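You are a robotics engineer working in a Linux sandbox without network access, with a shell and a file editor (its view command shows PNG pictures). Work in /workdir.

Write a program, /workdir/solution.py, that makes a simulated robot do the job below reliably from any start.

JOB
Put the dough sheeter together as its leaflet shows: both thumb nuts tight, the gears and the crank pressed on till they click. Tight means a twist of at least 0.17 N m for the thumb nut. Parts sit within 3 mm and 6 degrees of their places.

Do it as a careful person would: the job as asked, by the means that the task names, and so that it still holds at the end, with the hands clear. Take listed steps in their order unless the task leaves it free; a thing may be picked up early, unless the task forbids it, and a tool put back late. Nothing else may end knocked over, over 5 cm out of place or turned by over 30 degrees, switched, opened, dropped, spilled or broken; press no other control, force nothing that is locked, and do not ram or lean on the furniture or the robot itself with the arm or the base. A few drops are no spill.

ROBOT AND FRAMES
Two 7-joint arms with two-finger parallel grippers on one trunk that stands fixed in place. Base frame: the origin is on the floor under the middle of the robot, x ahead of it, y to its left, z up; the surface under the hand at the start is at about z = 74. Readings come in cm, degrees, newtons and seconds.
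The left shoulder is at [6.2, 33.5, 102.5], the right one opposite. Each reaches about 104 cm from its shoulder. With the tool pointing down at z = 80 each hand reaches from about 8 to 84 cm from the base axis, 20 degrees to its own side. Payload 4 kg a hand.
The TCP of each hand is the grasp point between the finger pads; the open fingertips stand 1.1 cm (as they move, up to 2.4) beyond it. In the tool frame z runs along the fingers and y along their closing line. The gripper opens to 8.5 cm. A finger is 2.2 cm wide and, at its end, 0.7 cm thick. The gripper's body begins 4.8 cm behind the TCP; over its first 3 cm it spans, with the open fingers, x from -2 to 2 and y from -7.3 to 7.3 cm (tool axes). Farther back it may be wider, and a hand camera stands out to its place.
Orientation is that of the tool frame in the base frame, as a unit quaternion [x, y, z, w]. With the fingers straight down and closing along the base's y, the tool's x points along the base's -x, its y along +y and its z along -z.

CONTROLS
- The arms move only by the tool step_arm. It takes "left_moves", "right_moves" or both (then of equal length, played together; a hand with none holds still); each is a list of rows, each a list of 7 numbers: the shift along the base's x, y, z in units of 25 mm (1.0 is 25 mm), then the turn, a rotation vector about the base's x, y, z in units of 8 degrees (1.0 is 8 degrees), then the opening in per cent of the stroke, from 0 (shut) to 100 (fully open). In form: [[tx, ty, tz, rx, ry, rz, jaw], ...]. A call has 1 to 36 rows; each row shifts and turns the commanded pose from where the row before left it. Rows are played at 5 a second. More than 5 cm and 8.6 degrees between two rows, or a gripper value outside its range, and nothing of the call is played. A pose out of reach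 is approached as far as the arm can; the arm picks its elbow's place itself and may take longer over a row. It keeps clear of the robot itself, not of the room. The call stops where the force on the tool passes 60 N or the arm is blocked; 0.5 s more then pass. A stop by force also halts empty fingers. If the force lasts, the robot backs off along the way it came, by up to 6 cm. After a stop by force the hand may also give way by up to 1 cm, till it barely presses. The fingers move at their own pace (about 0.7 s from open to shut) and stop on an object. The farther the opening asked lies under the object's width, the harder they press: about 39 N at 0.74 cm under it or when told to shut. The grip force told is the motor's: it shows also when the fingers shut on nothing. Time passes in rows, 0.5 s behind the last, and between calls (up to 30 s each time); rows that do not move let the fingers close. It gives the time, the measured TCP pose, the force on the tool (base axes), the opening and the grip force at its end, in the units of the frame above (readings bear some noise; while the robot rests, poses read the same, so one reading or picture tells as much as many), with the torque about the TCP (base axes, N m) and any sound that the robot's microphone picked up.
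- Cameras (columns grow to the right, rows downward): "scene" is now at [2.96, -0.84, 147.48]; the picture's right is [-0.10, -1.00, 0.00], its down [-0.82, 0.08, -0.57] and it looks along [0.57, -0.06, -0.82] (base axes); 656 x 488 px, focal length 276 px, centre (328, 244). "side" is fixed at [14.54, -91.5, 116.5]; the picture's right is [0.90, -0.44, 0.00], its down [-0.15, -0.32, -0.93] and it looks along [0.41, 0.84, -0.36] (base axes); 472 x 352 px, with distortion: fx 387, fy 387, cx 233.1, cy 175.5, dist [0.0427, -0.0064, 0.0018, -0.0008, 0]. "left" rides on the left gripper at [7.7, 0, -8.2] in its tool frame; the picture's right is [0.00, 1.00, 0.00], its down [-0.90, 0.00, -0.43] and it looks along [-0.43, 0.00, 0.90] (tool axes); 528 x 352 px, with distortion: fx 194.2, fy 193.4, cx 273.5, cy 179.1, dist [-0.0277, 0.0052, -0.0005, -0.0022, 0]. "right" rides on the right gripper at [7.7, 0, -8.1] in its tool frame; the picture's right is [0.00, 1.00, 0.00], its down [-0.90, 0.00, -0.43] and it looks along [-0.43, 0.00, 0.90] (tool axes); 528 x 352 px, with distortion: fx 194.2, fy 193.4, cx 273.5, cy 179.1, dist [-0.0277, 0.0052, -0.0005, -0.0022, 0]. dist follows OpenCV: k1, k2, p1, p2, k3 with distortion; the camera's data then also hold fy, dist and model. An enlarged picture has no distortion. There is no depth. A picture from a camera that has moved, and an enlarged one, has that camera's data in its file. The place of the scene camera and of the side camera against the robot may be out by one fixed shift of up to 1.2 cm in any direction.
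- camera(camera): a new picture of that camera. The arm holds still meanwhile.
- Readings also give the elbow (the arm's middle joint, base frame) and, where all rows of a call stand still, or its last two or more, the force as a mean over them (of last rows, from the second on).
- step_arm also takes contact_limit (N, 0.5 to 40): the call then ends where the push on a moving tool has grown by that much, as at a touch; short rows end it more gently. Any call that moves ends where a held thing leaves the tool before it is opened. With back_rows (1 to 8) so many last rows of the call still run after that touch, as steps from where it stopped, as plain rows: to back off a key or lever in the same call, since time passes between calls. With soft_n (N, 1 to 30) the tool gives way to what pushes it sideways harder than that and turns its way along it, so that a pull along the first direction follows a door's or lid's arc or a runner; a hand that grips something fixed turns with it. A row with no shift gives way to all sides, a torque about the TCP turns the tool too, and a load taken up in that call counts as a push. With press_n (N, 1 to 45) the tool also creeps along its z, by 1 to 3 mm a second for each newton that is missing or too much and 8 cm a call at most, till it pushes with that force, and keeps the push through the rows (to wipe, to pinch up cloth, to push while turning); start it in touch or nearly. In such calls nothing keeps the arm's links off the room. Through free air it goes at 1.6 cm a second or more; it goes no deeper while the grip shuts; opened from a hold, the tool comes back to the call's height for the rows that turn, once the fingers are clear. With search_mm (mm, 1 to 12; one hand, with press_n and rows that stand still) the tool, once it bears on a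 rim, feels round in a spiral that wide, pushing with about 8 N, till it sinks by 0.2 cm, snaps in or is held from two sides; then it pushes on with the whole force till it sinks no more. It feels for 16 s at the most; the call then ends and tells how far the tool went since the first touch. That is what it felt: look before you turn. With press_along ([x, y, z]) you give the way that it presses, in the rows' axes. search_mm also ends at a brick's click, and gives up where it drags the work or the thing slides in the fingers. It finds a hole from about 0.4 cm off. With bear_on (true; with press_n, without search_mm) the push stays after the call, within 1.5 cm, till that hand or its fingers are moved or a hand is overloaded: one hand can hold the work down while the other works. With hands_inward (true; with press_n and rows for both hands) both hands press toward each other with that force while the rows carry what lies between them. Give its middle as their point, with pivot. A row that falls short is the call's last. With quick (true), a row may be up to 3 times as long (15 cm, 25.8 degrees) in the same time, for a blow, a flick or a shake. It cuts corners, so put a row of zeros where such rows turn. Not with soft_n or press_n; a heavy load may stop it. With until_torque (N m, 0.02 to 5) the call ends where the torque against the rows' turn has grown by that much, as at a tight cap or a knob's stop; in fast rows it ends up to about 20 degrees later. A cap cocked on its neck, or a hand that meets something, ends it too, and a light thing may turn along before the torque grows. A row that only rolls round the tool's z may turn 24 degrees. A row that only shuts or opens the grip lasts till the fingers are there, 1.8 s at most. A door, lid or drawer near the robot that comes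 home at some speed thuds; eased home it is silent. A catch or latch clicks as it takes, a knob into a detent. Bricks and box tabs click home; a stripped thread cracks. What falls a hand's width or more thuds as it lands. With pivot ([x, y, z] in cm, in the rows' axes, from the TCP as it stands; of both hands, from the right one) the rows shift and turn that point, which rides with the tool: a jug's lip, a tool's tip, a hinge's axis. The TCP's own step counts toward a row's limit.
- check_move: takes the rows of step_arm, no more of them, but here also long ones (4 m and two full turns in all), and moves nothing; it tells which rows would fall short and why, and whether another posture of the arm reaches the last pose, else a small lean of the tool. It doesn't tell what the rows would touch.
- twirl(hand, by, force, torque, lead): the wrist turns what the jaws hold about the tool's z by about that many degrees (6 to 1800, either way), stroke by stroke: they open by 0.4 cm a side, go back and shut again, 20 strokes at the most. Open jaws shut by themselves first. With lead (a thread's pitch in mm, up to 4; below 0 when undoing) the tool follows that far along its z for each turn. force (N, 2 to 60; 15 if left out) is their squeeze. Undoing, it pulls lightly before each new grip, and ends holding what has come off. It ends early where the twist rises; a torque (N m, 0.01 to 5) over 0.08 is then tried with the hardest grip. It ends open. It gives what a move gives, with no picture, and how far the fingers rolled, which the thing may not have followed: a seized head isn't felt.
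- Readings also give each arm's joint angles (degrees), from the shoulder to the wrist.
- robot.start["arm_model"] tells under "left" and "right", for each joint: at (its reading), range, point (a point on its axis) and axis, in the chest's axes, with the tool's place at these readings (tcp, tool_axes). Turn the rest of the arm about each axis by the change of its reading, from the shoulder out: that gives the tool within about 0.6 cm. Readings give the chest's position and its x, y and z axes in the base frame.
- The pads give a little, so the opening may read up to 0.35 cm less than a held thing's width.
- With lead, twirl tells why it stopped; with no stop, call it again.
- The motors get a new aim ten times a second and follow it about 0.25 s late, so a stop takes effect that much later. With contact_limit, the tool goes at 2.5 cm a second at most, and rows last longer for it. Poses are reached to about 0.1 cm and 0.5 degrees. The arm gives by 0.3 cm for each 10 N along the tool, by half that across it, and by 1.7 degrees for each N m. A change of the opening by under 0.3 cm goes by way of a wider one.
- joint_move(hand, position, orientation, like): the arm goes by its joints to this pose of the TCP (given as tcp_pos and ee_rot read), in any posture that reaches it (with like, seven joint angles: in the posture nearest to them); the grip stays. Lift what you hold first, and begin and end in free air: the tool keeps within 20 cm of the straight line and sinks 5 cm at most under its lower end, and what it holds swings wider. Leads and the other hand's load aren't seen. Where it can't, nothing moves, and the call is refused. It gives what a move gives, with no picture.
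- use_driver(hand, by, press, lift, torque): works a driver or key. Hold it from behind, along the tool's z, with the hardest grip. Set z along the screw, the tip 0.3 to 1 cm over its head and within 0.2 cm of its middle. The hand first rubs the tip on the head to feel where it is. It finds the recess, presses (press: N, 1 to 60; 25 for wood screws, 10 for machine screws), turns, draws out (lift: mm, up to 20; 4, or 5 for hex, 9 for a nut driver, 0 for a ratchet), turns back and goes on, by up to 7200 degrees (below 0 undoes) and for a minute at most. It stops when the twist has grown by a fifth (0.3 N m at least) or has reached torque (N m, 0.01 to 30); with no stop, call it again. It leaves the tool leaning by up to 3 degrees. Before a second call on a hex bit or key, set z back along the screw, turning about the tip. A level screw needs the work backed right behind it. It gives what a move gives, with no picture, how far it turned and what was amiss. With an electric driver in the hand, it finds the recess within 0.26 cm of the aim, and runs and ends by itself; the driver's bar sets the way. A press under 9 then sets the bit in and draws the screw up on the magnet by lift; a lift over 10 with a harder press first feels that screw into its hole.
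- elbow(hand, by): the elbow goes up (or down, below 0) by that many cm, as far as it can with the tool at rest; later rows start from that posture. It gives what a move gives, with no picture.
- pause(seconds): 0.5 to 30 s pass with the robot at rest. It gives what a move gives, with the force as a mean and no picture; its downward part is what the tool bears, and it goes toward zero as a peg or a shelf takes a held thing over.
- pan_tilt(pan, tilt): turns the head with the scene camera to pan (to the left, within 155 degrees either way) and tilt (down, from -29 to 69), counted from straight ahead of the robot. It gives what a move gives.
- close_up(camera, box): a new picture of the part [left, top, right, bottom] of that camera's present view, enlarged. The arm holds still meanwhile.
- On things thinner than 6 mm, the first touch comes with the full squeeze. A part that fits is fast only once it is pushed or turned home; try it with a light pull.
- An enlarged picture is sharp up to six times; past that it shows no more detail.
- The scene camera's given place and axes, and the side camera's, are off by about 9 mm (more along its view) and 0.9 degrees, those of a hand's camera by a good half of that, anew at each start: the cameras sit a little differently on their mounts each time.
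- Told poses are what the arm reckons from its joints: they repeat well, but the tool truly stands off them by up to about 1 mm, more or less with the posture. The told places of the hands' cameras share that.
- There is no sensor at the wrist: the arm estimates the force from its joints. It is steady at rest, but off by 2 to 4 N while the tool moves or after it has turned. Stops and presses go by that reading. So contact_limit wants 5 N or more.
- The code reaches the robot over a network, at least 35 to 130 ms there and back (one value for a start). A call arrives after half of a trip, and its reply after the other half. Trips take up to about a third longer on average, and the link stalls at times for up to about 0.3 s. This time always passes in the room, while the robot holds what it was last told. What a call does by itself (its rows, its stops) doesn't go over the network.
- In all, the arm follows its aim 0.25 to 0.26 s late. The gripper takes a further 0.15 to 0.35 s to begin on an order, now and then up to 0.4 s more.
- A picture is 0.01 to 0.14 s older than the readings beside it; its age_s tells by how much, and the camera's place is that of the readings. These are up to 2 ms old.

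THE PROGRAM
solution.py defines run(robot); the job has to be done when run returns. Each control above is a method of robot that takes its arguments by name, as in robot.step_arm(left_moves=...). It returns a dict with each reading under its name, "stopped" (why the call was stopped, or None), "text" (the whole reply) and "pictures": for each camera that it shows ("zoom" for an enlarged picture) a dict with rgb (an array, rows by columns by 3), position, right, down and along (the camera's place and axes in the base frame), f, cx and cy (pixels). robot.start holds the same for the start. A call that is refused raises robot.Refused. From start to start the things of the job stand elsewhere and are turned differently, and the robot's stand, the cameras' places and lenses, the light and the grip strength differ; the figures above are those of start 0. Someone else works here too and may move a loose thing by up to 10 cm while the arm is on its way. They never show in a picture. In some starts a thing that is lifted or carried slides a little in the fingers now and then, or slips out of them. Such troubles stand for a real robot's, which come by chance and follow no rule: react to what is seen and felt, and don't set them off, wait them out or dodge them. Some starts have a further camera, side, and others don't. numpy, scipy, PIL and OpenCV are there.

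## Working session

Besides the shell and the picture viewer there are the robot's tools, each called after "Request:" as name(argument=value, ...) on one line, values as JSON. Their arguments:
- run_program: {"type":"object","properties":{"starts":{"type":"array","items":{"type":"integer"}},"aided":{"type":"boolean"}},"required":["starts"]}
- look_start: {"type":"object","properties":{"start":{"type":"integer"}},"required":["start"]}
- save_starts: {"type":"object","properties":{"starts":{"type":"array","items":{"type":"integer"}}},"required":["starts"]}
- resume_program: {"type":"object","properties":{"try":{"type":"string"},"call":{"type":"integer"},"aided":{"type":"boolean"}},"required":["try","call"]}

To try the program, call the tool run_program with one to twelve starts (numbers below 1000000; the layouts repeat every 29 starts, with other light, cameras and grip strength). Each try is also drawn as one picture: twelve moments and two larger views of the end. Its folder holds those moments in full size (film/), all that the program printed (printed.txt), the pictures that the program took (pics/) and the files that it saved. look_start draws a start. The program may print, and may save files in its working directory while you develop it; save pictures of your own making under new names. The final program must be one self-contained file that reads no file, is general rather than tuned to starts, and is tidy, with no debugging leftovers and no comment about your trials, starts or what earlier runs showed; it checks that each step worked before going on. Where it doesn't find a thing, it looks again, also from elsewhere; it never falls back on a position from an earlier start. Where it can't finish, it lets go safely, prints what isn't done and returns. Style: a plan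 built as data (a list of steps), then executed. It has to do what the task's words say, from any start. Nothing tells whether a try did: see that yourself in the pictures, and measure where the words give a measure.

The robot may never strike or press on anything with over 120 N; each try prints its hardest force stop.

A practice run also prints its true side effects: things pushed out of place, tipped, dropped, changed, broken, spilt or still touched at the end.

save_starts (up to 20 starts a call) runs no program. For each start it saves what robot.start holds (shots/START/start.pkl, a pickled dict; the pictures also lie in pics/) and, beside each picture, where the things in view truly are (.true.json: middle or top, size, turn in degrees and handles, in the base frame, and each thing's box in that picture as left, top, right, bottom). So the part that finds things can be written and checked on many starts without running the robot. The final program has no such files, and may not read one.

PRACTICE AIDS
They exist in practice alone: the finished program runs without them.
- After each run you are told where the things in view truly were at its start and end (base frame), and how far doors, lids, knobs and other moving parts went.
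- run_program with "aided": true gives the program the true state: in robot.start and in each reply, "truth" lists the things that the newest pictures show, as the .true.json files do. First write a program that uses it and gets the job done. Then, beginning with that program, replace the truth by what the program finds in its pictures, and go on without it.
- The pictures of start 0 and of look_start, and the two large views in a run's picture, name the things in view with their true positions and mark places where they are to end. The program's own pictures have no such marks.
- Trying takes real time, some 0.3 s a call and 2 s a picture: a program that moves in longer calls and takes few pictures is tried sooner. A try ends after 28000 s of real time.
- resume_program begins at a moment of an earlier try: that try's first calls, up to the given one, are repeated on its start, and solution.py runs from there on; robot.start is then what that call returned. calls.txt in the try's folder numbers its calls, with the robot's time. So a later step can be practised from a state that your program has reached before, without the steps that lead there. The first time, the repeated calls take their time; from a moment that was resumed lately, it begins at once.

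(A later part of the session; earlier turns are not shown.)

```bash
cd /workdir && cat src/65_robot.py src/70_bench.py src/80_plan.py
```

```text
# ---------------------------------------------------------------------------
# Working the robot
# ---------------------------------------------------------------------------

class Setback(Exception):
    """Something did not go as planned; the step may be tried again."""


class Missing(Setback):
    """A part is not where it was taken to be."""

    def __init__(self, thing, how):
        super().__init__(f"the {thing.kind.name} {how}")
        self.thing = thing


class Link:
    """The robot's controls, with its latest readings."""

    def __init__(self, robot):
        self.robot, self.readings = robot, dict(robot.start)
        self.lenses, self.sounds = robot.start["pictures"], []

    def call(self, control, **arguments):
        try:
            reply = getattr(self.robot, control)(**arguments)
        except self.robot.Refused as refusal:
            raise Setback(f"{control} was refused: {refusal}") from refusal
        self.readings.update(reply)
        self.sounds += [reply["heard"]] if reply.get("heard") else []
        return reply

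    def picture(self, camera, points, focal):
        """A picture of points (in the camera's frame), joined from enlargements at least that sharp."""
        lens = self.lenses[camera]
        size, centre = np.array(lens["rgb"].shape[1::-1]), np.array([lens["cx"], lens["cy"]])
        pixels = np.clip(points[:, :2] / np.maximum(points[:, 2:], 1) * lens["f"] + centre, 0, size)
        middle, extent = (pixels.min(0) + pixels.max(0)) / 2, np.maximum(np.ptp(pixels, axis=0), size / 6)
        counts = np.ceil(extent / size * focal / lens["f"]).astype(int)
        stride = size * (extent / counts / size).max()
        half = np.minimum(stride + 3, size) / 2
        reach = np.minimum(counts * stride, size) / 2 - stride / 2
        middle = np.clip(middle, reach + stride / 2, size - reach - stride / 2)
        tiles = []
        for place in itertools.product(*map(np.linspace, middle - reach, middle + reach, counts)):
            place = np.clip(place, half, size - half)
            reply = self.call("close_up", camera=camera, box=np.r_[place - half, place + half].tolist())
            tiles.append(reply["pictures"]["zoom"])
        return joined(tiles)


def joined(tiles):
    """One picture made of enlargements that were taken from the same place."""
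    focal = tiles[0]["f"]
    corners = np.array([(np.array([(0, 0), tile["rgb"].shape[1::-1]]) - [tile["cx"], tile["cy"]])
                        * focal / tile["f"] for tile in tiles])
    low, whole = corners[:, 0].min(0), None
    size = np.round(corners[:, 1].max(0) - low).astype(int).tolist()
    for tile, (corner, _) in zip(tiles, corners):
        scale = focal / tile["f"]
        whole = cv2.warpAffine(tile["rgb"], np.c_[scale * np.eye(2), corner - low + (scale - 1) / 2], size, whole,
                               borderMode=cv2.BORDER_REPLICATE if whole is None else cv2.BORDER_TRANSPARENT)
    return dict(tiles[-1], rgb=whole, f=focal, cx=-low[0], cy=-low[1])


def told_pose(picture):
    axes = np.c_[picture["right"], picture["down"], picture["along"]]
    return pose(picture["position"], Rotation.from_matrix(axes).as_matrix())


class Head:
    def __init__(self, link):
        self.link, self.mount = link, Belief(np.eye(4), (0.9, 0.9, 1.3, 0.5, 0.5, 0.5))

    def look(self, points):
        self.link.call("pan_tilt", pan=0, tilt=60)
        camera = told_pose(self.link.call("camera", camera="scene")["pictures"]["scene"])
        picture = self.link.picture("scene", apply(inverse(camera), points), 1300)
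        return View(picture, Belief(told_pose(picture)), self.mount)

    def align(self, view, seeming, true):
        """Find how the camera sits, from where the frame seems to stand and where it does."""
        self.mount.pose = inverse(view.carrier.pose) @ pose((true - seeming)[:3, 3]) @ view.pose
        share = fit([Sighting(view, FRAME.shape, [Belief(true)])], [self.mount], (0.6, 0.4, 0.25, 0.12))
        if share < LEAST_MERIT or max(distance(self.mount.prior, self.mount.pose)) > 6:
            self.mount.pose = self.mount.prior
            raise Setback("the head and the hands do not see the frame in the same place")


class Hand:
    """One arm with its gripper and its camera."""

    def __init__(self, link, name):
        self.link, self.name = link, name
        self.aim, self.opening, self.way_out = self.tool, STROKE, []
        self.mount = Belief(CAMERA_MOUNT, (0.5,) * 6)
        self.rest = MIRROR[name] @ shift(30, 60, 105) @ turn(-90 * Z) @ DOWN @ MIRROR[name]
        self.held = self.grasp = self.hold = None     # the thing, how it was taken, and its pose in the tool
        self.tries = 0                                # how often it has been offered to its seat

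    def reading(self, name):
        return np.array(self.link.readings[f"{self.name}_{name}"], float)

    @property
    def tool(self):
        return pose(self.reading("tcp_pos"), Rotation.from_quat(self.reading("ee_rot")).as_matrix())

    @property
    def joints(self):
        return self.reading("joint angles")

    @property
    def width(self):
        return round(float(self.reading("grip_width")), 2)

    def check_hold(self, reply):
        if self.held and (self.width < 0.1 or "left the tool" in (reply["stopped"] or "")):
            thing, self.held = self.held, None
            thing.pose = self.tool @ self.hold
            raise Missing(thing, "slipped out of the fingers")

    def follow(self, path, stride=4.0, angle=8.0, **options):
        """Go straight from pose to pose; gives the reply of the last call."""
        poses = [self.aim]
        for goal in path:
            poses += between(poses[-1], goal, stride, angle)
        for first in range(0, len(poses) - 1, 36):
            pairs = list(itertools.pairwise(poses[first:first + 37]))
            rows = [np.r_[(b - a)[:3, 3] / 2.5, turn_of(b @ inverse(a)) / 8, 100 * self.opening / STROKE].tolist()
                    for a, b in pairs]
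            reply = self.link.call("step_arm", **{f"{self.name}_moves": rows}, **options)
            self.aim = pairs[-1][1]
            if "press_n" in options or "measured" in (reply["stopped"] or ""):
                self.aim = self.tool
            elif reply["stopped"]:
                on_the_way = [where for a, b in pairs for where in between(a, b, 0.03)]
                self.aim = min(on_the_way, key=lambda where: np.linalg.norm(where[:3, 3] - self.reading("tcp_pos")))
            self.check_hold(reply)
            if reply["stopped"]:
                break
        return reply

    def go(self, path, **options):
        """Follow a path that has to be free."""
        stopped = self.follow(path, **options)["stopped"]
        length, angle = distance(self.tool, path[-1])
        if stopped or length > 0.7 or angle > 3:
            self.aim = self.tool
            raise Setback(f"the {self.name} hand fell short: {stopped}")

    def set_jaws(self, opening):
        self.opening = opening
        self.follow([self.aim])

    def sweep(self, stations):
        """The tool's poses while the joints go from station to station."""
        return np.array([arm_at(self.name, joints)[1] for a, b in itertools.pairwise(stations)
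                         for joints in np.linspace(a, b, 3 + int(abs(b - a).max() / 6))])

    def keeps_clear(self, tools, things):
        """Whether the hand and its load come no nearer to the things on the way than at its ends."""
        bodies = [(hand_shape(STROKE), tools)]
        if self.held:
            bodies.append((self.held.kind.shape, tools @ self.hold))
        return all(gap(shape, path, thing, 1.5) > gap(shape, path[[0, -1]], thing, 1.5) - 0.2
                   for shape, path in bodies for thing in things)

    def travel(self, goal, things):
        """Go by the joints through free air, in an arc over the things if need be."""
        self.withdraw()
        start, end = self.joints, joints_for(self.name, goal)
        things = [thing for thing in things if thing is not self.held]
        up = -np.eye(7)[1]
        detours = ([], [(start + end) / 2 + 12 * up], [start + 12 * up, end + 12 * up],
                   [start + 28 * up, end + 28 * up])
        detour = next((stops for stops in detours if self.keeps_clear(self.sweep([start, *stops, end]), things)), None)
        if detour is None:
            raise Setback(f"the {self.name} hand has no free way")
        for where, joints in [(arm_at(self.name, stop)[1], stop) for stop in detour] + [(goal, end)]:
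            self.swing_to(where, joints)

    def swing_to(self, goal, joints):
        try:
            reply = self.link.call("joint_move", hand=self.name, position=goal[:3, 3].tolist(), like=joints.tolist(),
                                   orientation=Rotation.from_matrix(goal[:3, :3]).as_quat().tolist())
        except Setback:
            return self.go([*self.sweep([self.joints, joints])[1:-1], goal], stride=2.5)
        self.aim = self.tool if reply["stopped"] else goal
        self.check_hold(reply)
        if reply["stopped"]:
            raise Setback(f"the {self.name} hand was stopped: {reply['stopped']}")

    def way_up(self, tool):
        return [shift(z=2.5) @ tool, *climb(self.name, shift(z=2.5) @ tool)]

    def withdraw(self):
        """Go up into free air, by what is left of the planned way out."""
        path, self.way_out = self.way_out, []
        if path:
            nearest = np.argmin([distance(self.aim, where)[0] for where in path])
            self.follow(path[min(nearest + 1, len(path) - 1):])

    def look(self, points, focal=190):
        picture = self.link.picture(self.name, apply(inverse(self.tool @ self.mount.pose), points), focal)
        tool = pose(self.tool[:3, 3], (told_pose(picture) @ inverse(CAMERA_MOUNT))[:3, :3])
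        view = View(picture, Belief(tool), self.mount)
        view.screens = [(fingers_shape(round(self.width, 1)), tool, 0.04)]
        return view

    def viewpoints(self, target, things):
        """Free poses from which the camera looks down at a point, the handiest first."""
        away = (CLEAR_HEIGHT + 12 - target[2])
        tools = np.array([
            pose(target) @ turn(bearing * Z) @ turn(slant * Y) @ shift(z=away / math.cos(math.radians(slant)))
            @ turn((yaw - bearing) * Z) @ turn(15 * Y) @ DOWN @ pose(-CAMERA_MOUNT[:3, 3])
            for slant, bearing in [(0, 0), *itertools.product((20, 40), range(0, 360, 45))]
            for yaw in range(0, 360, 30)])
        costs = strain(self.name, tools) + np.linalg.norm(tools[:, :3, 3] - target, axis=1) / 5
        costs += abs(joints_for(self.name, tools) - self.joints).max(1) / 150
        return (tools[k] for k in np.argsort(costs) if np.isfinite(costs[k])
                and all(gap(hand_shape(STROKE), tools[k], thing, 2.0) >= 2 for thing in things))


# ---------------------------------------------------------------------------
# Keeping track of the things
# ---------------------------------------------------------------------------

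TABLE_LOW, TABLE_HIGH = np.array([18, -66]), np.array([88, 66])
BACK_ROW = np.array([20, 0])        # the leaflet may stand so much farther off
FLAT, TILTED = (1, 1, 0.06, 0.4, 0.4, 8), (1, 1, 0.8, 12, 12, 10)
STANDING = (0.6, 0.6, 0.06, 0.15, 0.15, 3)


def flattened(kind, where):
    """The nearest pose in which the thing can lie still, and whether that is its usual way."""
    ups = np.array([[symmetry[:3, :3] @ unit(up) for symmetry in kind.symmetries] for up in kind.ups])
    way, which = np.unravel_index((ups @ where[2, :3]).argmax(), ups.shape[:2])
    tip = Rotation.align_vectors([Z], [where[:3, :3] @ ups[way, which]])[0].as_rotvec(degrees=True)
    return turn_about(apply(where, kind.shape.middle), tip) @ where, way == 0


def on_table(where):
    return shift(*where[:2, 3], TABLE) @ turn(heading(where[:, 0]) * Z)


def best_fit(view, shape, guesses, screens, unlikeliness=lambda where: 0):
    """Fit each guess of (pivot, pose, spread about the pivot, handicap); gives the best share and pose."""
    sightings = []
    for pivot, where, spread, _ in guesses:
        belief = Belief(pivot, spread)
        sightings.append(Sighting(view, shape, [belief, Belief(inverse(pivot) @ where)], screens))
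        fit(sightings[-1:], [belief], [reach for reach in (0.6, 0.25, 0.12) if reach <= 2.5 * spread[0]])
    usual = 1 + np.median([s.lengths.sum() for s in sightings])
    merits = [((s.share() - 0.2) * s.lengths.sum() - 0.25 * s.unexplained()) / usual
              - guess[-1] - unlikeliness(s.placed()) for s, guess in zip(sightings, guesses)]
    best = sightings[np.argmax(merits)]
    return best.share(), best.placed()


class Bench:
    """What is known of the things on the table."""

    def __init__(self):
        self.things, self.frame = [], Thing(FRAME, None, np.eye(4))
        self.missed = []        # things as they were last seen, before they went missing
        self.ground = []        # places where something has been seen to lie on the table
        self.slide = 0 * X      # how the frame is about to be moved

    @property
    def machine(self):
        return [thing for thing in self.things if thing.seat is not None]

    def others(self, *left_out):
        return [thing for thing in self.things if thing not in left_out]

    def screens(self, *left_out):
        return [(thing.kind.shape, thing.pose, 0.03) for thing in self.others(*left_out)]

    def loose(self, kind):
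        return [thing for thing in self.things if thing.kind is kind and thing.loose]

    def place_frame(self, where):
        if self.frame not in self.things:
            self.things.append(self.frame)
        for thing in self.machine:
            thing.pose = where @ thing.seat

    def find_frame(self, search, low, high):
        """Search for the frame with all that is on it; tells whether it was found."""
        solids = [apply(thing.seat, solid) for thing in self.machine[1:] for solid in thing.kind.shape.solids]
        kind = replace(FRAME, shape=Shape(FRAME.shape.solids + solids, spacing=0.4)) if solids else FRAME
        found = search.find(kind, [], low, high)
        if self.frame.pose is not None:
            places = [pose(offset) @ on_table(self.frame.pose) for offset in grid((-1.5, 0, 1.5), (-1.5, 0, 1.5), [0])]
            found += [search.judge(kind, where, search.masks[None].astype(np.float32), []) for where in places]
        merit, where = max(found, key=lambda entry: entry[0], default=(0, None))
        if merit > LEAST_MERIT:
            self.place_frame(where)
        return merit > LEAST_MERIT

    def add_found(self, search, kind, low, high):
        """Search for the things of a kind that are not known yet; tells whether any was found."""
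        def doubt(thing):
            return sum(0.1 for other in missed if np.linalg.norm(other.middle - thing.middle) < 3)

        missing = kind.count - sum(thing.kind is kind for thing in self.things)
        missed = [thing for thing in self.missed if thing.kind is kind]
        found = [(merit, Thing(kind, where))
                 for merit, where in search.find(kind, self.things, low, high, missing + bool(missed))]
        found = best_first((merit - doubt(thing), thing) for merit, thing in found)[:missing]
        self.ground += [thing.middle[:2] for merit, thing in found if merit > 0.45]
        found = [thing for merit, thing in found if merit > (0.28 if thing.loose else 0.22)]
        self.things += found
        return bool(found)

    def track_frame(self, view):
        """Fit the frame, with all that is on it, to a view; tells whether it is still about there."""
        belief = Belief(on_table(self.frame.pose), STANDING)
        share = fit([Sighting(view, thing.kind.shape, [belief, Belief(thing.seat)], self.screens(thing))
                     for thing in self.machine], [belief])
        if share > LEAST_MERIT:
            self.place_frame(belief.pose)
        return share > LEAST_MERIT

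    def track_hold(self, view, hand):
        """Fit the held part to a view; it may have slid or turned between the pads."""
        tool, thing = view.carrier.pose, hand.held
        guesses = [(tool, tool @ hand.hold, (0.2, 0.15, 0.08, 1, 3, 1), 0)]
        guesses += [(tool, tool @ shift(x, 0, z) @ turn(pitch * Y) @ hand.hold, (0.6, 0.15, 0.6, 3, 15, 3), 0.03)
                    for x, z, pitch in grid((-0.8, 0, 0.8), (-0.6, 0, 0.6), (-20, 0, 20))]
        share, thing.pose = best_fit(view, thing.kind.shape, guesses, self.screens(thing),
                                     lambda where: np.dot(distance(tool, where @ inverse(hand.hold)), (0.03, 0.003)))
        if share > LEAST_MERIT:
            hand.hold = inverse(tool) @ thing.pose
        thing.pose = tool @ hand.hold

    def settle(self, view, thing):
        """Fit a loose thing to a close view, lying flat unless the view speaks against it."""
        kind, eye = thing.kind, view.pose[:3, 3]
        flat, usual = flattened(kind, thing.pose)
        ray, guesses = (eye - thing.middle) / (eye - thing.middle)[2], []
        for rank, level in enumerate(dict.fromkeys([kind.racked * usual, 0])):
            move = pose(ray * (TABLE + level - lowest(kind.shape, flat)))
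            guesses += [(move @ pose(thing.middle), move @ flat @ phase, FLAT, 0.02 * rank) for phase in kind.phases]
        guesses += [(pose(thing.middle), turn_about(thing.middle, tip) @ thing.pose, TILTED, 0.08)
                    for tip in grid((-18, 0, 18), (-18, 0, 18), [0])]
        share, where = best_fit(view, kind.shape, guesses, self.screens(thing))
        if share > LEAST_MERIT:
            thing.pose = where
        return share

    def study(self, view, thing):
        """Find a loose thing anew in a close view, and its neighbours with it; gives how well it fits."""
        search = Search(view)
        if view.contains(view.pixels(self.frame.middle)):
            self.track_frame(view)
        for other in self.others(thing, *self.machine):
            if view.contains(view.pixels(other.middle)) and other.kind is not LEAFLET:
                merit, where = search.judge(other.kind, other.pose, search.tint_map(other.kind, []),
                                            self.screens(other))
                other.pose = where if merit > LEAST_MERIT + 0.1 else other.pose
        kind, others = thing.kind, self.others(thing)
        found = search.find(kind, others, thing.middle[:2] - 4, thing.middle[:2] + 4, 1, (0, 0.6, 1.6, 3))
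        found.append(search.judge(kind, thing.pose, search.tint_map(kind, others), self.screens(thing)))
        merit, where = max(found, key=lambda entry: entry[0])
        if merit < LEAST_MERIT / 2:
            return 0
        thing.pose = where
        return self.settle(view, thing)

    def seat_miss(self, view, thing, seats, way):
        """Fit a part that has been let go; gives how far and by what angle it is off the nearest seat."""
        kind, frame = thing.kind, self.frame.pose
        guesses = [(frame @ seat, frame @ seat @ phase, (0.1, 0.1, 0.05, 1, 1, 1), 0)
                   for seat in seats for phase in kind.phases]
        guesses += [(where, where, (0.6, 0.6, 0.6, 10, 10, 10), 0.25)
                    for where in [thing.pose] + [pose(out * unit(way)) @ frame @ seats[0] for out in (0, 0.8, 1.6)]]
        share, where = best_fit(view, kind.shape, guesses, self.screens(thing))
        if share < LEAST_MERIT:
            return math.inf, math.inf
        thing.pose = where
        return min((distance(frame @ seat @ phase, where) for seat in seats for phase in kind.phases), key=sum)

    def free_spots(self, thing, up):
        """Poses in which a thing can be set down that way up, with room round it."""
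        def cells(points):
            return np.round(2 * (np.asarray(points)[..., :2] - TABLE_LOW)).astype(np.int32)

        free = np.full(cells(TABLE_HIGH)[::-1], 1, np.uint8)
        taken = [apply(other.pose, other.kind.shape.vertices) for other in self.others(thing)]
        workplace = apply(self.frame.pose, box((-12, 24), 10, 0))
        for outline in taken + [np.vstack([workplace, workplace + self.slide])]:
            cv2.fillConvexPoly(free, cv2.convexHull(cells(outline)), 0)
        room = np.minimum(cv2.distanceTransform(free, cv2.DIST_L2, 3) / 2, 6)
        room *= cv2.fillConvexPoly(np.zeros_like(free), cv2.convexHull(cells(self.ground)), 1)
        places = grid(*[np.arange(a, b, 2) for a, b in zip(TABLE_LOW, TABLE_HIGH)], [TABLE])
        ways = [yaw @ resting(thing.kind, up) for yaw in yaws(thing.kind, up, 30)]
        rooms = np.array([sample(room, cells(places[:, None] + apply(way, thing.kind.shape.feelers[::4]))).min((1, 2))
                          for way in ways]).T
        merits = rooms.max(1) - np.linalg.norm((places - [45, 0, TABLE]) / [10, 20, 1], axis=1)
        spots = []
        for _ in range(8):
            k = np.where(rooms.max(1) > 1, merits, -np.inf).argmax()
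            spots += [pose(places[k]) @ way for way, space in zip(ways, rooms[k]) if space > 1]
            merits[np.linalg.norm(places - places[k], axis=1) < 9] = -np.inf
        return spots


# ---------------------------------------------------------------------------
# The job, in the leaflet's order
# ---------------------------------------------------------------------------

@dataclass(eq=False)
class Step:
    """seat and way are in the frame's axes; the part comes in straight from seat + way."""
    text: str
    action: callable
    kind: Kind = None
    seat: tuple = None
    way: np.ndarray = None
    clicks: bool = False
    spins: bool = False     # the part may sit turned any way about its shaft

    @property
    def seats(self):
        return [pose(self.seat) @ way for way in (about(X, 24) if self.spins else self.kind.symmetries)]


PLAN = [
    Step("find the frame and the parts", Fitter.survey),
    Step("have the frame within reach", Fitter.bring_near),
    Step("make room round the frame", Fitter.make_room),
    Step("lay the scraper in the base's channel", Fitter.fit, SCRAPER, (0, 0, 1.45), 2.5 * Z),
    Step("lay the steel roller in the lower slots", Fitter.fit, STEEL_ROLLER, (0, 0, 7.2), 3.5 * Z),
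    Step("slide a bearing block in at the gear end", Fitter.fit, BLOCK, (9.8, 0, 8.2), 7.5 * Z),
    Step("slide a bearing block in at the plain end", Fitter.fit, BLOCK, (-9.8, 0, 8.2), 7.5 * Z),
    Step("lay the blue roller on the blocks", Fitter.fit, BLUE_ROLLER, (0, 0, 11.46), 5 * Z),
    Step("set a feed shelf on the pins of the studs' side", Fitter.fit, SHELF, (0, 6, 8.58), 2.2 * Z),
    Step("set a feed shelf on the pins of the other side", Fitter.fit, SHELF, (0, -6, 8.58), 2.2 * Z),
    Step("set a bearing cap on the gear end", Fitter.fit, CAP, (9.8, 0, 12.26), 4.5 * Z),
    Step("set a bearing cap on the plain end", Fitter.fit, CAP, (-9.8, 0, 12.26), 4.5 * Z),
    Step("lay the tie bar over the studs", Fitter.fit, TIE_BAR, (0, 2.7, 15.27), 3.8 * Z),
    Step("put a thumb nut on the gear end's stud", Fitter.fit, NUT, (9.8, 2.7, 16.8), 2.3 * Z),
    Step("screw the gear end's thumb nut tight", Fitter.screw, NUT, (9.8, 2.7, 16.07), 0.73 * Z),
    Step("put a thumb nut on the plain end's stud", Fitter.fit, NUT, (-9.8, 2.7, 16.8), 2.3 * Z),
    Step("screw the plain end's thumb nut tight", Fitter.screw, NUT, (-9.8, 2.7, 16.07), 0.73 * Z),
    Step("press the brass gear on the steel roller", Fitter.fit, BRASS_GEAR, (11.7, 0, 7.2), 4.8 * X, clicks=True),
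    Step("press the black gear on the blue roller", Fitter.fit, BLACK_GEAR, (11.7, 0, 11.46), 2.6 * X, clicks=True),
    Step("stand the gear guard in its pocket", Fitter.fit, GUARD, (12.05, 0, 4.0), 10.7 * Z),
    Step("press the crank on the steel roller", Fitter.fit, CRANK, (13.28, 0, 7.2), 2.8 * X, clicks=True, spins=True),
]


def run(robot):
    fitter, left = Fitter(robot), list(PLAN)
    while left and fitter.carry_out(left[0]):
        print("Done:", left.pop(0).text)
    fitter.stand_down()
    for step in left:
        print("NOT DONE:", step.text)
```

```bash
cd /workdir && cat src/60_route.py src/40_find.py; cat tools/l tools/build.py
```

```text
# ---------------------------------------------------------------------------
# Planning how to carry a part
# ---------------------------------------------------------------------------

CLEAR_HEIGHT = TABLE + 20.5
STAND_OFF = 8
LEAST_GAP = 0.12
STEEPEST_TILT = 62
BLOCKER_COST = 20


@dataclass
class Grasp:
    pose: np.ndarray        # of the tool, in the part's frame
    width: float
    cost: float


@dataclass
class Berth:
    """Where a part is taken from or brought to: equivalent poses, and the straight way out."""
    poses: list
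    way: np.ndarray = field(default_factory=lambda: 3 * Z)
    seated: bool = False    # the part is meant to touch the machine on that way
    costs: np.ndarray = 0.0


@dataclass
class Visit:
    """How a hand calls at a berth. Both paths lead from the berth up into free air."""
    cost: float
    pose: np.ndarray = None
    opening: float = 0.0
    empty: list = None
    loaded: list = None
    blockers: list = field(default_factory=list)


@dataclass
class Route:
    cost: float
    hand: str
    grasp: Grasp
    visits: list

    @property
    def blockers(self):
        return [thing for visit in self.visits for thing in visit.blockers]


def gap(shape, path, thing, cap=1.0):
    """The least distance, up to cap, between a thing and a shape that goes along a path."""
    other = thing.kind.shape
    path = inverse(thing.pose) @ np.asarray(path).reshape(-1, 4, 4)
    axes, places = path[:, :3, :3], path[:, None, :3, 3]
    near = shape.clearance(((other.middle - places) @ axes)[:, 0], other.radius + 2 * cap) < other.radius + cap
    if not near.any():
        return cap
    axes, places = axes[near], places[near]
    return min(other.clearance((shape.feelers @ axes.swapaxes(1, 2) + places).reshape(-1, 3), cap).min(),
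               shape.clearance(((other.feelers - places) @ axes).reshape(-1, 3), cap).min())


def lowest(shape, where):
    return (shape.vertices @ where[2, :3]).min() + where[2, 3]


def between(start, end, stride=2.0, angle=8.0):
    """Poses on the straight way from start (left out) to end."""
    length, turned = distance(start, end)
    count = max(1, math.ceil(length / stride), math.ceil(turned / angle))
    return [start @ nudge(difference(start, end) * k / count) for k in range(1, count + 1)]


def beyond(path, length):
    """The part of a path that lies at least so far from its first pose."""
    return [where for where in path if distance(path[0], where)[0] > length - 0.01]


def nearest(poses, where):
    return min(poses, key=lambda other: sum(distance(other, where)))


@functools.cache
def grasps(kind):
    found = []
    for grip, pitch in itertools.product(kind.grips, range(-180, 180, 15)):
        level = turn((heading(grip.axis) - 90) * Z) @ DOWN
        for rank, depth in enumerate(grip.depths):
            tool = pose(grip.point) @ turn(pitch * grip.axis) @ level @ shift(z=depth - fingertip(grip.width))
            if gap(hand_shape(grip.width + 0.1), tool @ shift(z=0.08), Thing(kind, np.eye(4))) > 0.02:
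                found += [Grasp(tool @ flip, grip.width, grip.cost + 0.8 * rank) for flip in about(Z, 2)]
    return found


def climb(hand, tool, load=None):
    """Poses that lead up into free air, leaning outward where the arm's reach asks for it."""
    path = []
    while (min(lowest(fingers_shape(2), tool), lowest(load[0], tool @ load[1]) if load else math.inf)
           < CLEAR_HEIGHT):
        tool = shift(z=2) @ tool
        outward = unit((tool[:3, 3] - apply(MIRROR[hand], SHOULDER)) * [1, 1, 0])
        for _ in range(5):
            if leeway(hand, tool) < 1:
                tool = turn_about(tool[:3, 3], 2 * np.cross(outward, Z)) @ tool
        path.append(tool)
    return path


def strain(hand, tools):
    """The cost of holding the tool so: it rises with tilt, and near the joints' ends."""
    tilt = np.degrees(np.arccos(np.clip(-tools[..., 2, 2], -1, 1)))
    spare, roll = leeway(hand, tools), joints_for(hand, tools)[..., 6]
    cost = (tilt / 22) ** 2 + np.maximum(1 - spare / 20, 0) ** 2 + abs(roll) / 500
    return np.where((spare > 0) & (tilt < STEEPEST_TILT), cost, np.inf)


def visit(hand, kind, grasp, where, berth, things):
    """Work out the paths to and from one pose of a berth, and what they cost."""
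    tool, load, failed = where @ grasp.pose, (kind.shape, inverse(grasp.pose)), Visit(math.inf)
    openings = [round(min(grasp.width + extra, STROKE), 1) for extra in (1.5, 0.7)]
    if lowest(hand_shape(openings[1]), tool) < TABLE + 0.15:
        return failed
    things = sorted(things, key=lambda thing: np.linalg.norm(thing.middle - tool[:3, 3]) - thing.kind.shape.radius)
    if any(not thing.loose and gap(hand_shape(openings[1]), tool, thing) < LEAST_GAP for thing in things):
        return failed
    room = [min(gap(hand_shape(opening), tool, thing) for thing in things) for opening in openings]
    opening = openings[int(room[0] < min(0.5, room[1] - 0.1))]
    empty = [tool] + between(tool, tool @ shift(z=-STAND_OFF), 1.4)
    empty += climb(hand, empty[-1])
    if not followable(hand, empty):
        return failed
    best = failed
    for way in [berth.way] + [4 * Z - 8 * tool[:3, 2]] * (not berth.seated and bool(tool[2, 2] > -0.95)):
        loaded = [tool] + between(tool, pose(way) @ tool, 1.4)
        loaded += climb(hand, loaded[-1], load)
        if not followable(hand, loaded):
            continue
        carried = np.array(loaded) @ load[1]
        leaning = carried[abs(carried[:, :3, :3] - where[:3, :3]).max((1, 2)) > 1e-3]
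        result, least = Visit(0.0, where, opening, empty, loaded), 1.0
        for thing in things:
            space = gap(hand_shape(opening), empty + loaded[1:], thing)
            if berth.seated and thing.seat is not None:
                hits = gap(kind.shape, leaning, thing) < 0.3
            else:
                hits = gap(kind.shape, carried[0 if berth.seated else 1:], thing) < (0.3 if berth.seated else -0.1)
            if space >= LEAST_GAP and not hits:
                least = min(least, space)
            elif thing.loose:
                result.blockers.append(thing)
            else:
                break
        else:
            result.cost = 4 * (1 - least) ** 2 + BLOCKER_COST * len(result.blockers) + (way is not berth.way)
            best = min(best, result, key=lambda option: option.cost)
            if not result.blockers:
                break
    return best


def best_route(kind, berths, things, hand_costs, choices=None):
    """The cheapest grasp that serves at all the berths, or None."""
    options, choices = [], choices or grasps(kind)
    held = np.array([grasp.pose for grasp in choices])
    for hand, hand_cost in hand_costs.items():
        strains = [strain(hand, np.array(berth.poses) @ held[:, None]) + berth.costs for berth in berths]
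        options += [(hand_cost + grasp.cost + sum(row.min() for row in rows), hand, grasp, rows)
                    for grasp, *rows in zip(choices, *strains)]
    best, limit = None, math.inf
    for cost, hand, grasp, rows in sorted(options, key=lambda option: option[0]):
        if cost >= limit:
            break
        visits = []
        for berth, row in zip(berths, rows):
            cost -= row.min()
            chosen = Visit(limit - cost)
            for k in np.argsort(row):
                if row[k] >= chosen.cost - 0.3:
                    break
                option = visit(hand, kind, grasp, berth.poses[k], berth, things)
                option.cost += row[k]
                chosen = min(chosen, option, key=lambda entry: entry.cost)
            if chosen.pose is None:
                break
            cost += chosen.cost
            visits.append(chosen)
        else:
            best, limit = Route(cost, hand, grasp, visits), cost - 0.3
    return best


# ---------------------------------------------------------------------------
# Searching a picture for a thing
# ---------------------------------------------------------------------------

DIRECTIONS = 8


def colour_masks(view):
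    """Masks by colour name, with the picture's commonest tone taken as grey."""
    rgb = cv2.GaussianBlur(view.rgb, (0, 0), 1).astype(np.float32) + 4
    r, g, b = np.moveaxis(rgb / np.median(rgb[::4, ::4], (0, 1)), 2, 0)
    dark = (r < 0.65) & (g < 0.65) & (b < 0.75)
    return {"red": (r > 2.1 * g) & (b > 0.62 * g),
            "green": (g > 1.4 * r) & (g > 1.2 * b),
            "teal": (g > 1.4 * r) & (g < 1.2 * b) & (b < 1.35 * g),
            "blue": (b > 1.8 * r) & (b > 1.35 * g),
            "yellow": (r > 1.5 * b) & (g > 1.2 * b) & (r > 0.9 * g),
            "black": dark & (r < 1.6 * b) & (g < 1.3 * r) & (b < 1.6 * r),
            "cream": (g > 1.1) | (g > 1.12 * b) & (r > 0.9 * g) & (r < 1.3 * g),
            None: np.ones(r.shape, bool)}


def edge_maps(view):
    """How plainly an edge runs through each pixel, for each direction."""
    dx, dy = (cv2.Sobel(view.smooth, -1, *way, scale=1 / 8) for way in ((1, 0), (0, 1)))
    xx, yy, xy = (cv2.blur(np.einsum("ijk,ijk->ij", a, b), (3, 3))
                  for a, b in ((dx, dx), (dy, dy), (dx, dy)))
    power = np.hypot(xx - yy, 2 * xy) + 1e-6
    strength = 255 * power / (power + 7.0 ** 2)
    angles = np.arange(DIRECTIONS, dtype=np.float32) * 2 * np.pi / DIRECTIONS
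    agreement = (((xx - yy) * np.cos(a) + 2 * xy * np.sin(a)) / power for a in angles)
    return [(strength * np.clip(2.5 * a - 1.3, 0, 1)).astype(np.uint8) for a in agreement]


def resting(kind, up):
    """The pose in which a thing lies on the plane z = 0 with its direction up on top."""
    tipped = pose(axes=Rotation.align_vectors([Z], [unit(up)])[0].as_matrix())
    lowest = apply(tipped, kind.shape.vertices)[:, 2].min()
    return shift(*-apply(tipped, kind.shape.middle)[:2], -lowest) @ tipped


def yaws(kind, up, step):
    """The turns about the vertical that make a difference to a thing lying that way."""
    swing = kind.swing / sum(unit(up) @ s[:3, :3] @ unit(up) > 0.999 for s in kind.symmetries)
    return [turn(Z * a) for a in np.linspace(-swing / 2, swing / 2, math.ceil(swing / step), False)]


def slack(shape):
    """How coarsely a shape is looked for."""
    return max(0.25, 0.14 * shape.radius ** 0.5)


@functools.cache
def paint_marks(kind):
    """Points spread through the coloured part of a thing."""
    painted = Shape([], bulk=kind.shape.solids[:kind.painted])
    points = np.random.default_rng(0).uniform(*painted.corners[[0, -1]], (20000, 3))
    return points[painted.clearance(points, 0.1) < -0.08][:24]


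@functools.cache
def sketch(shape, eye):
    """A few of the edge points that show from about there."""
    which = shape.edges_seen(np.array(eye))
    return which[np.linspace(0, len(which) - 1, 50 + 2 * len(shape.solids)).astype(int)]


def best_first(entries):
    return sorted(entries, key=lambda entry: -entry[0])


class Search:
    """Finds things in one view, given the things that are known to be there."""

    def __init__(self, view):
        self.view, self.masks, self.edges = view, colour_masks(view), edge_maps(view)

    def tint_map(self, kind, known):
        """Where the thing's colour shows; it counts less where a known thing accounts for it."""
        weights = np.ones(self.masks[None].shape, np.float32)
        for thing in known:
            if kind.colour in (None, thing.kind.colour):
                for solid in thing.kind.shape.solids[:thing.kind.painted]:
                    corners = self.view.pixels(apply(thing.pose, solid)).round().astype(np.int32)
                    cv2.fillConvexPoly(weights, cv2.convexHull(corners), 0.6)
        return weights * self.masks[kind.colour]

    def widened(self, pixels):
        """The edge maps with each edge spread by so many pixels, and how much they are shrunk."""
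        shrink = max(1, int(pixels / 1.5))
        disc = cv2.getStructuringElement(cv2.MORPH_ELLIPSE, (2 * round(0.8 * pixels) + 1,) * 2)
        maps = np.array([cv2.GaussianBlur(cv2.dilate(layer, disc)[::shrink, ::shrink], (0, 0),
                                          0.5 * pixels / shrink) for layer in self.edges])
        maps[:, [0, -1]] = 0
        return maps, shrink

    def slide(self, maps, layers, points, offsets, shrink=1):
        """The maps' mean under the points, for each shift of them."""
        projection = (self.view.projection / [[shrink], [shrink], [1]]).astype(np.float32)
        start = (points @ projection[:, :3].T + projection[:, 3]).astype(np.float32)
        moves = (offsets @ projection[:, :3].T).astype(np.float32)
        u, v, depth = (np.add.outer(moves[:, k], start[:, k]) for k in range(3))
        rows = np.clip(v / depth, 0, maps.shape[1] - 1) + np.float32(layers * maps.shape[1])
        return cv2.remap(maps.reshape(-1, maps.shape[2]), u / depth, rows, cv2.INTER_NEAREST).mean(1)

    def guesses(self, kind, tints, screens, low, high, levels):
        """Slide the thing's outline over the region in each way it can lie; best poses first."""
        view, shape, eye = self.view, kind.shape, self.view.pose[:3, 3]
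        away = np.linalg.norm(np.r_[(low + high) / 2, TABLE] - eye)
        maps, shrink = self.widened(slack(shape) * view.focal / away)
        counts = np.ceil((high - low) / min(40 * slack(shape), away / 3)).astype(int)
        cells = grid(*[np.linspace(a, b, 2 * n + 1)[1::2] for a, b, n in zip(low, high, counts)],
                     TABLE + np.array(levels))
        offsets = grid(*[np.arange(-side / 2, side / 2, 1.4 * slack(shape))
                         for side in (high - low) / counts], [0])
        found, marks, coarse = [], paint_marks(kind)[:12], 2.0 ** round(math.log2(away / 7))
        for up, cell in itertools.product(kind.ups, cells):
            rest = resting(kind, up)
            middle = cell + apply(rest, marks)[:, 2].mean() * Z
            if self.slide(tints[None], 0, middle[None], 1.4 * offsets).sum() < 5:
                continue
            free = offsets[~screened(eye, middle + offsets, screens)]
            for yaw in yaws(kind, up, np.degrees(2.2 * slack(shape) / shape.radius)) if len(free) else ():
                where = pose(cell) @ yaw @ rest
                tint = self.slide(tints[None], 0, apply(where, marks), free)
                places, tint = free[tint > 0.55], tint[tint > 0.55]
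                if len(places):
                    which = sketch(shape, tuple(np.round(apply(inverse(where), eye) / coarse) * coarse))
                    points = apply(where, shape.points[which])
                    ends = view.pixels(np.array([points, points + shape.pieces[which] @ where[:3, :3].T]))
                    across = np.arctan2(*((ends[1] - ends[0]) * [1, -1]).T)
                    layers = np.round(across / np.pi * DIRECTIONS) % DIRECTIONS
                    merits = tint * self.slide(maps, layers, points, places, shrink)
                    found.append((merits.max(), pose(places[merits.argmax()]) @ where))
        return [where for _, where in best_first(found)]

    def judge(self, kind, where, tints, screens):
        """Fit a guess to the picture; gives its merit and its fitted pose."""
        view, shape = self.view, kind.shape
        middle = apply(where, shape.middle)
        belief = Belief(pose(middle), (2, 2, slack(shape), 1, 1, 15))
        sighting = Sighting(view, shape, [belief, Belief(pose(-middle) @ where)], screens)
        share = fit([sighting], [belief], (1.6 * slack(shape), 0.8 * slack(shape), 0.12))
        if kind.grips:
            share -= 0.1 * sighting.unexplained() / max(sighting.lengths.sum(), 1)
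        marks = apply(sighting.placed(), paint_marks(kind))
        shown = ~screened(view.pose[:3, 3], marks, sighting.screens) & view.contains(view.pixels(marks))
        tint = self.slide(tints[None], 0, marks[shown], np.zeros((1, 3)))[0] if shown.any() else 0
        return share * min(1, tint + 0.15) ** 2 * min(1, shown.mean() + 0.3), sighting.placed()

    def find(self, kind, known, low, high, count=1, levels=(0,)):
        """The likeliest places of so many more things of a kind, as (merit, pose), best first."""
        tints = self.tint_map(kind, known)
        screens = [(thing.kind.shape, thing.pose, 0.03) for thing in known]
        judged, tried = [], []
        for where in self.guesses(kind, tints, screens + self.view.screens,
                                  np.array(low), np.array(high), levels):
            middle = apply(where, kind.shape.middle)
            alike = [up @ where[2, :3] > 0.99 for place, up in tried
                     if np.linalg.norm(place - middle) < 1 + kind.shape.radius / 2]
            if sum(alike) < 4:
                tried.append((middle, where[2, :3]))
                judged.append(self.judge(kind, where, tints, screens))
            if len(judged) >= 6 + (3 + 3 * len(kind.ups)) * count:
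                break
        for _, where in best_first(judged)[:count + 1] if kind.swing == 360 else ():
            for pivot in (where[:3, 3], apply(where, kind.shape.middle)):
                judged.append(self.judge(kind, turn_about(pivot, 180 * Z) @ where, tints, screens))
        for (_, where), way in itertools.product(best_first(judged)[:count], (X, -X, Y, -Y)):
            judged.append(self.judge(kind, pose(2.5 * slack(kind.shape) * way) @ where, tints, screens))
        for thing in known:
            for home in HOMES.get((kind, thing.kind), ()):
                merit, where = self.judge(kind, thing.pose @ home, tints, screens)
                judged.append((merit + 0.2 * (merit > 0.1), where))
        found = []
        for merit, where in best_first(judged):
            others = known + [Thing(kind, other) for _, other in found]
            if len(found) < count and not any(overlap(Thing(kind, where), other) for other in others):
                found.append((merit, where))
        return found


def overlap(one, other):
    """Whether two things are taken to be where both can't be."""
    if one.kind is other.kind and np.linalg.norm(one.middle - other.middle) < one.kind.shape.radius / 2:
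        return True
    marks = apply(inverse(other.pose) @ one.pose, paint_marks(one.kind))
    return (other.kind.shape.clearance(marks, 0.1) < 0).mean() > 0.25
#!/bin/bash
# l RUN_START FROMSTEP TOSTEP [exclude-regex]
d=/workdir/runs/${1/_/_start}
grep -E '^ *[0-9]+\.[0-9] ' $d/log.txt | awk "/STEP $2 /{p=1} /STEP $(($3+1)) /{p=0} p" | grep -vE "time: |${4:-found|track_frame|find_frame| study | route }" | sed 's/the force on the tool changed by as much as was asked/TOUCH/; s/stopped in row//; s/ [0-9.]*s$//; s/  */ /g; s/ tilt [0-9]*$//; s/step_arm //; s/ (\(left\|right\) hand)//; s/up \[ *-*0\. -*0\. 1\. *\] //; s/\[ /[/g; s/\([^0-9]\)0\./\1./g' | cut -c1-220 | uniq
import glob,sys
s=''.join(open(f).read() for f in sorted(glob.glob('/workdir/src/*.py')))
if 'final' not in sys.argv:
    s+='\n\n'+'\n'.join(a for a in sys.argv[1:] if '=' in a)+'\n'+open('/workdir/dev/wrap.py').read()
open('/workdir/solution.py','w').write(s); compile(s,'solution.py','exec'); print(len(s.splitlines()),'lines')
```

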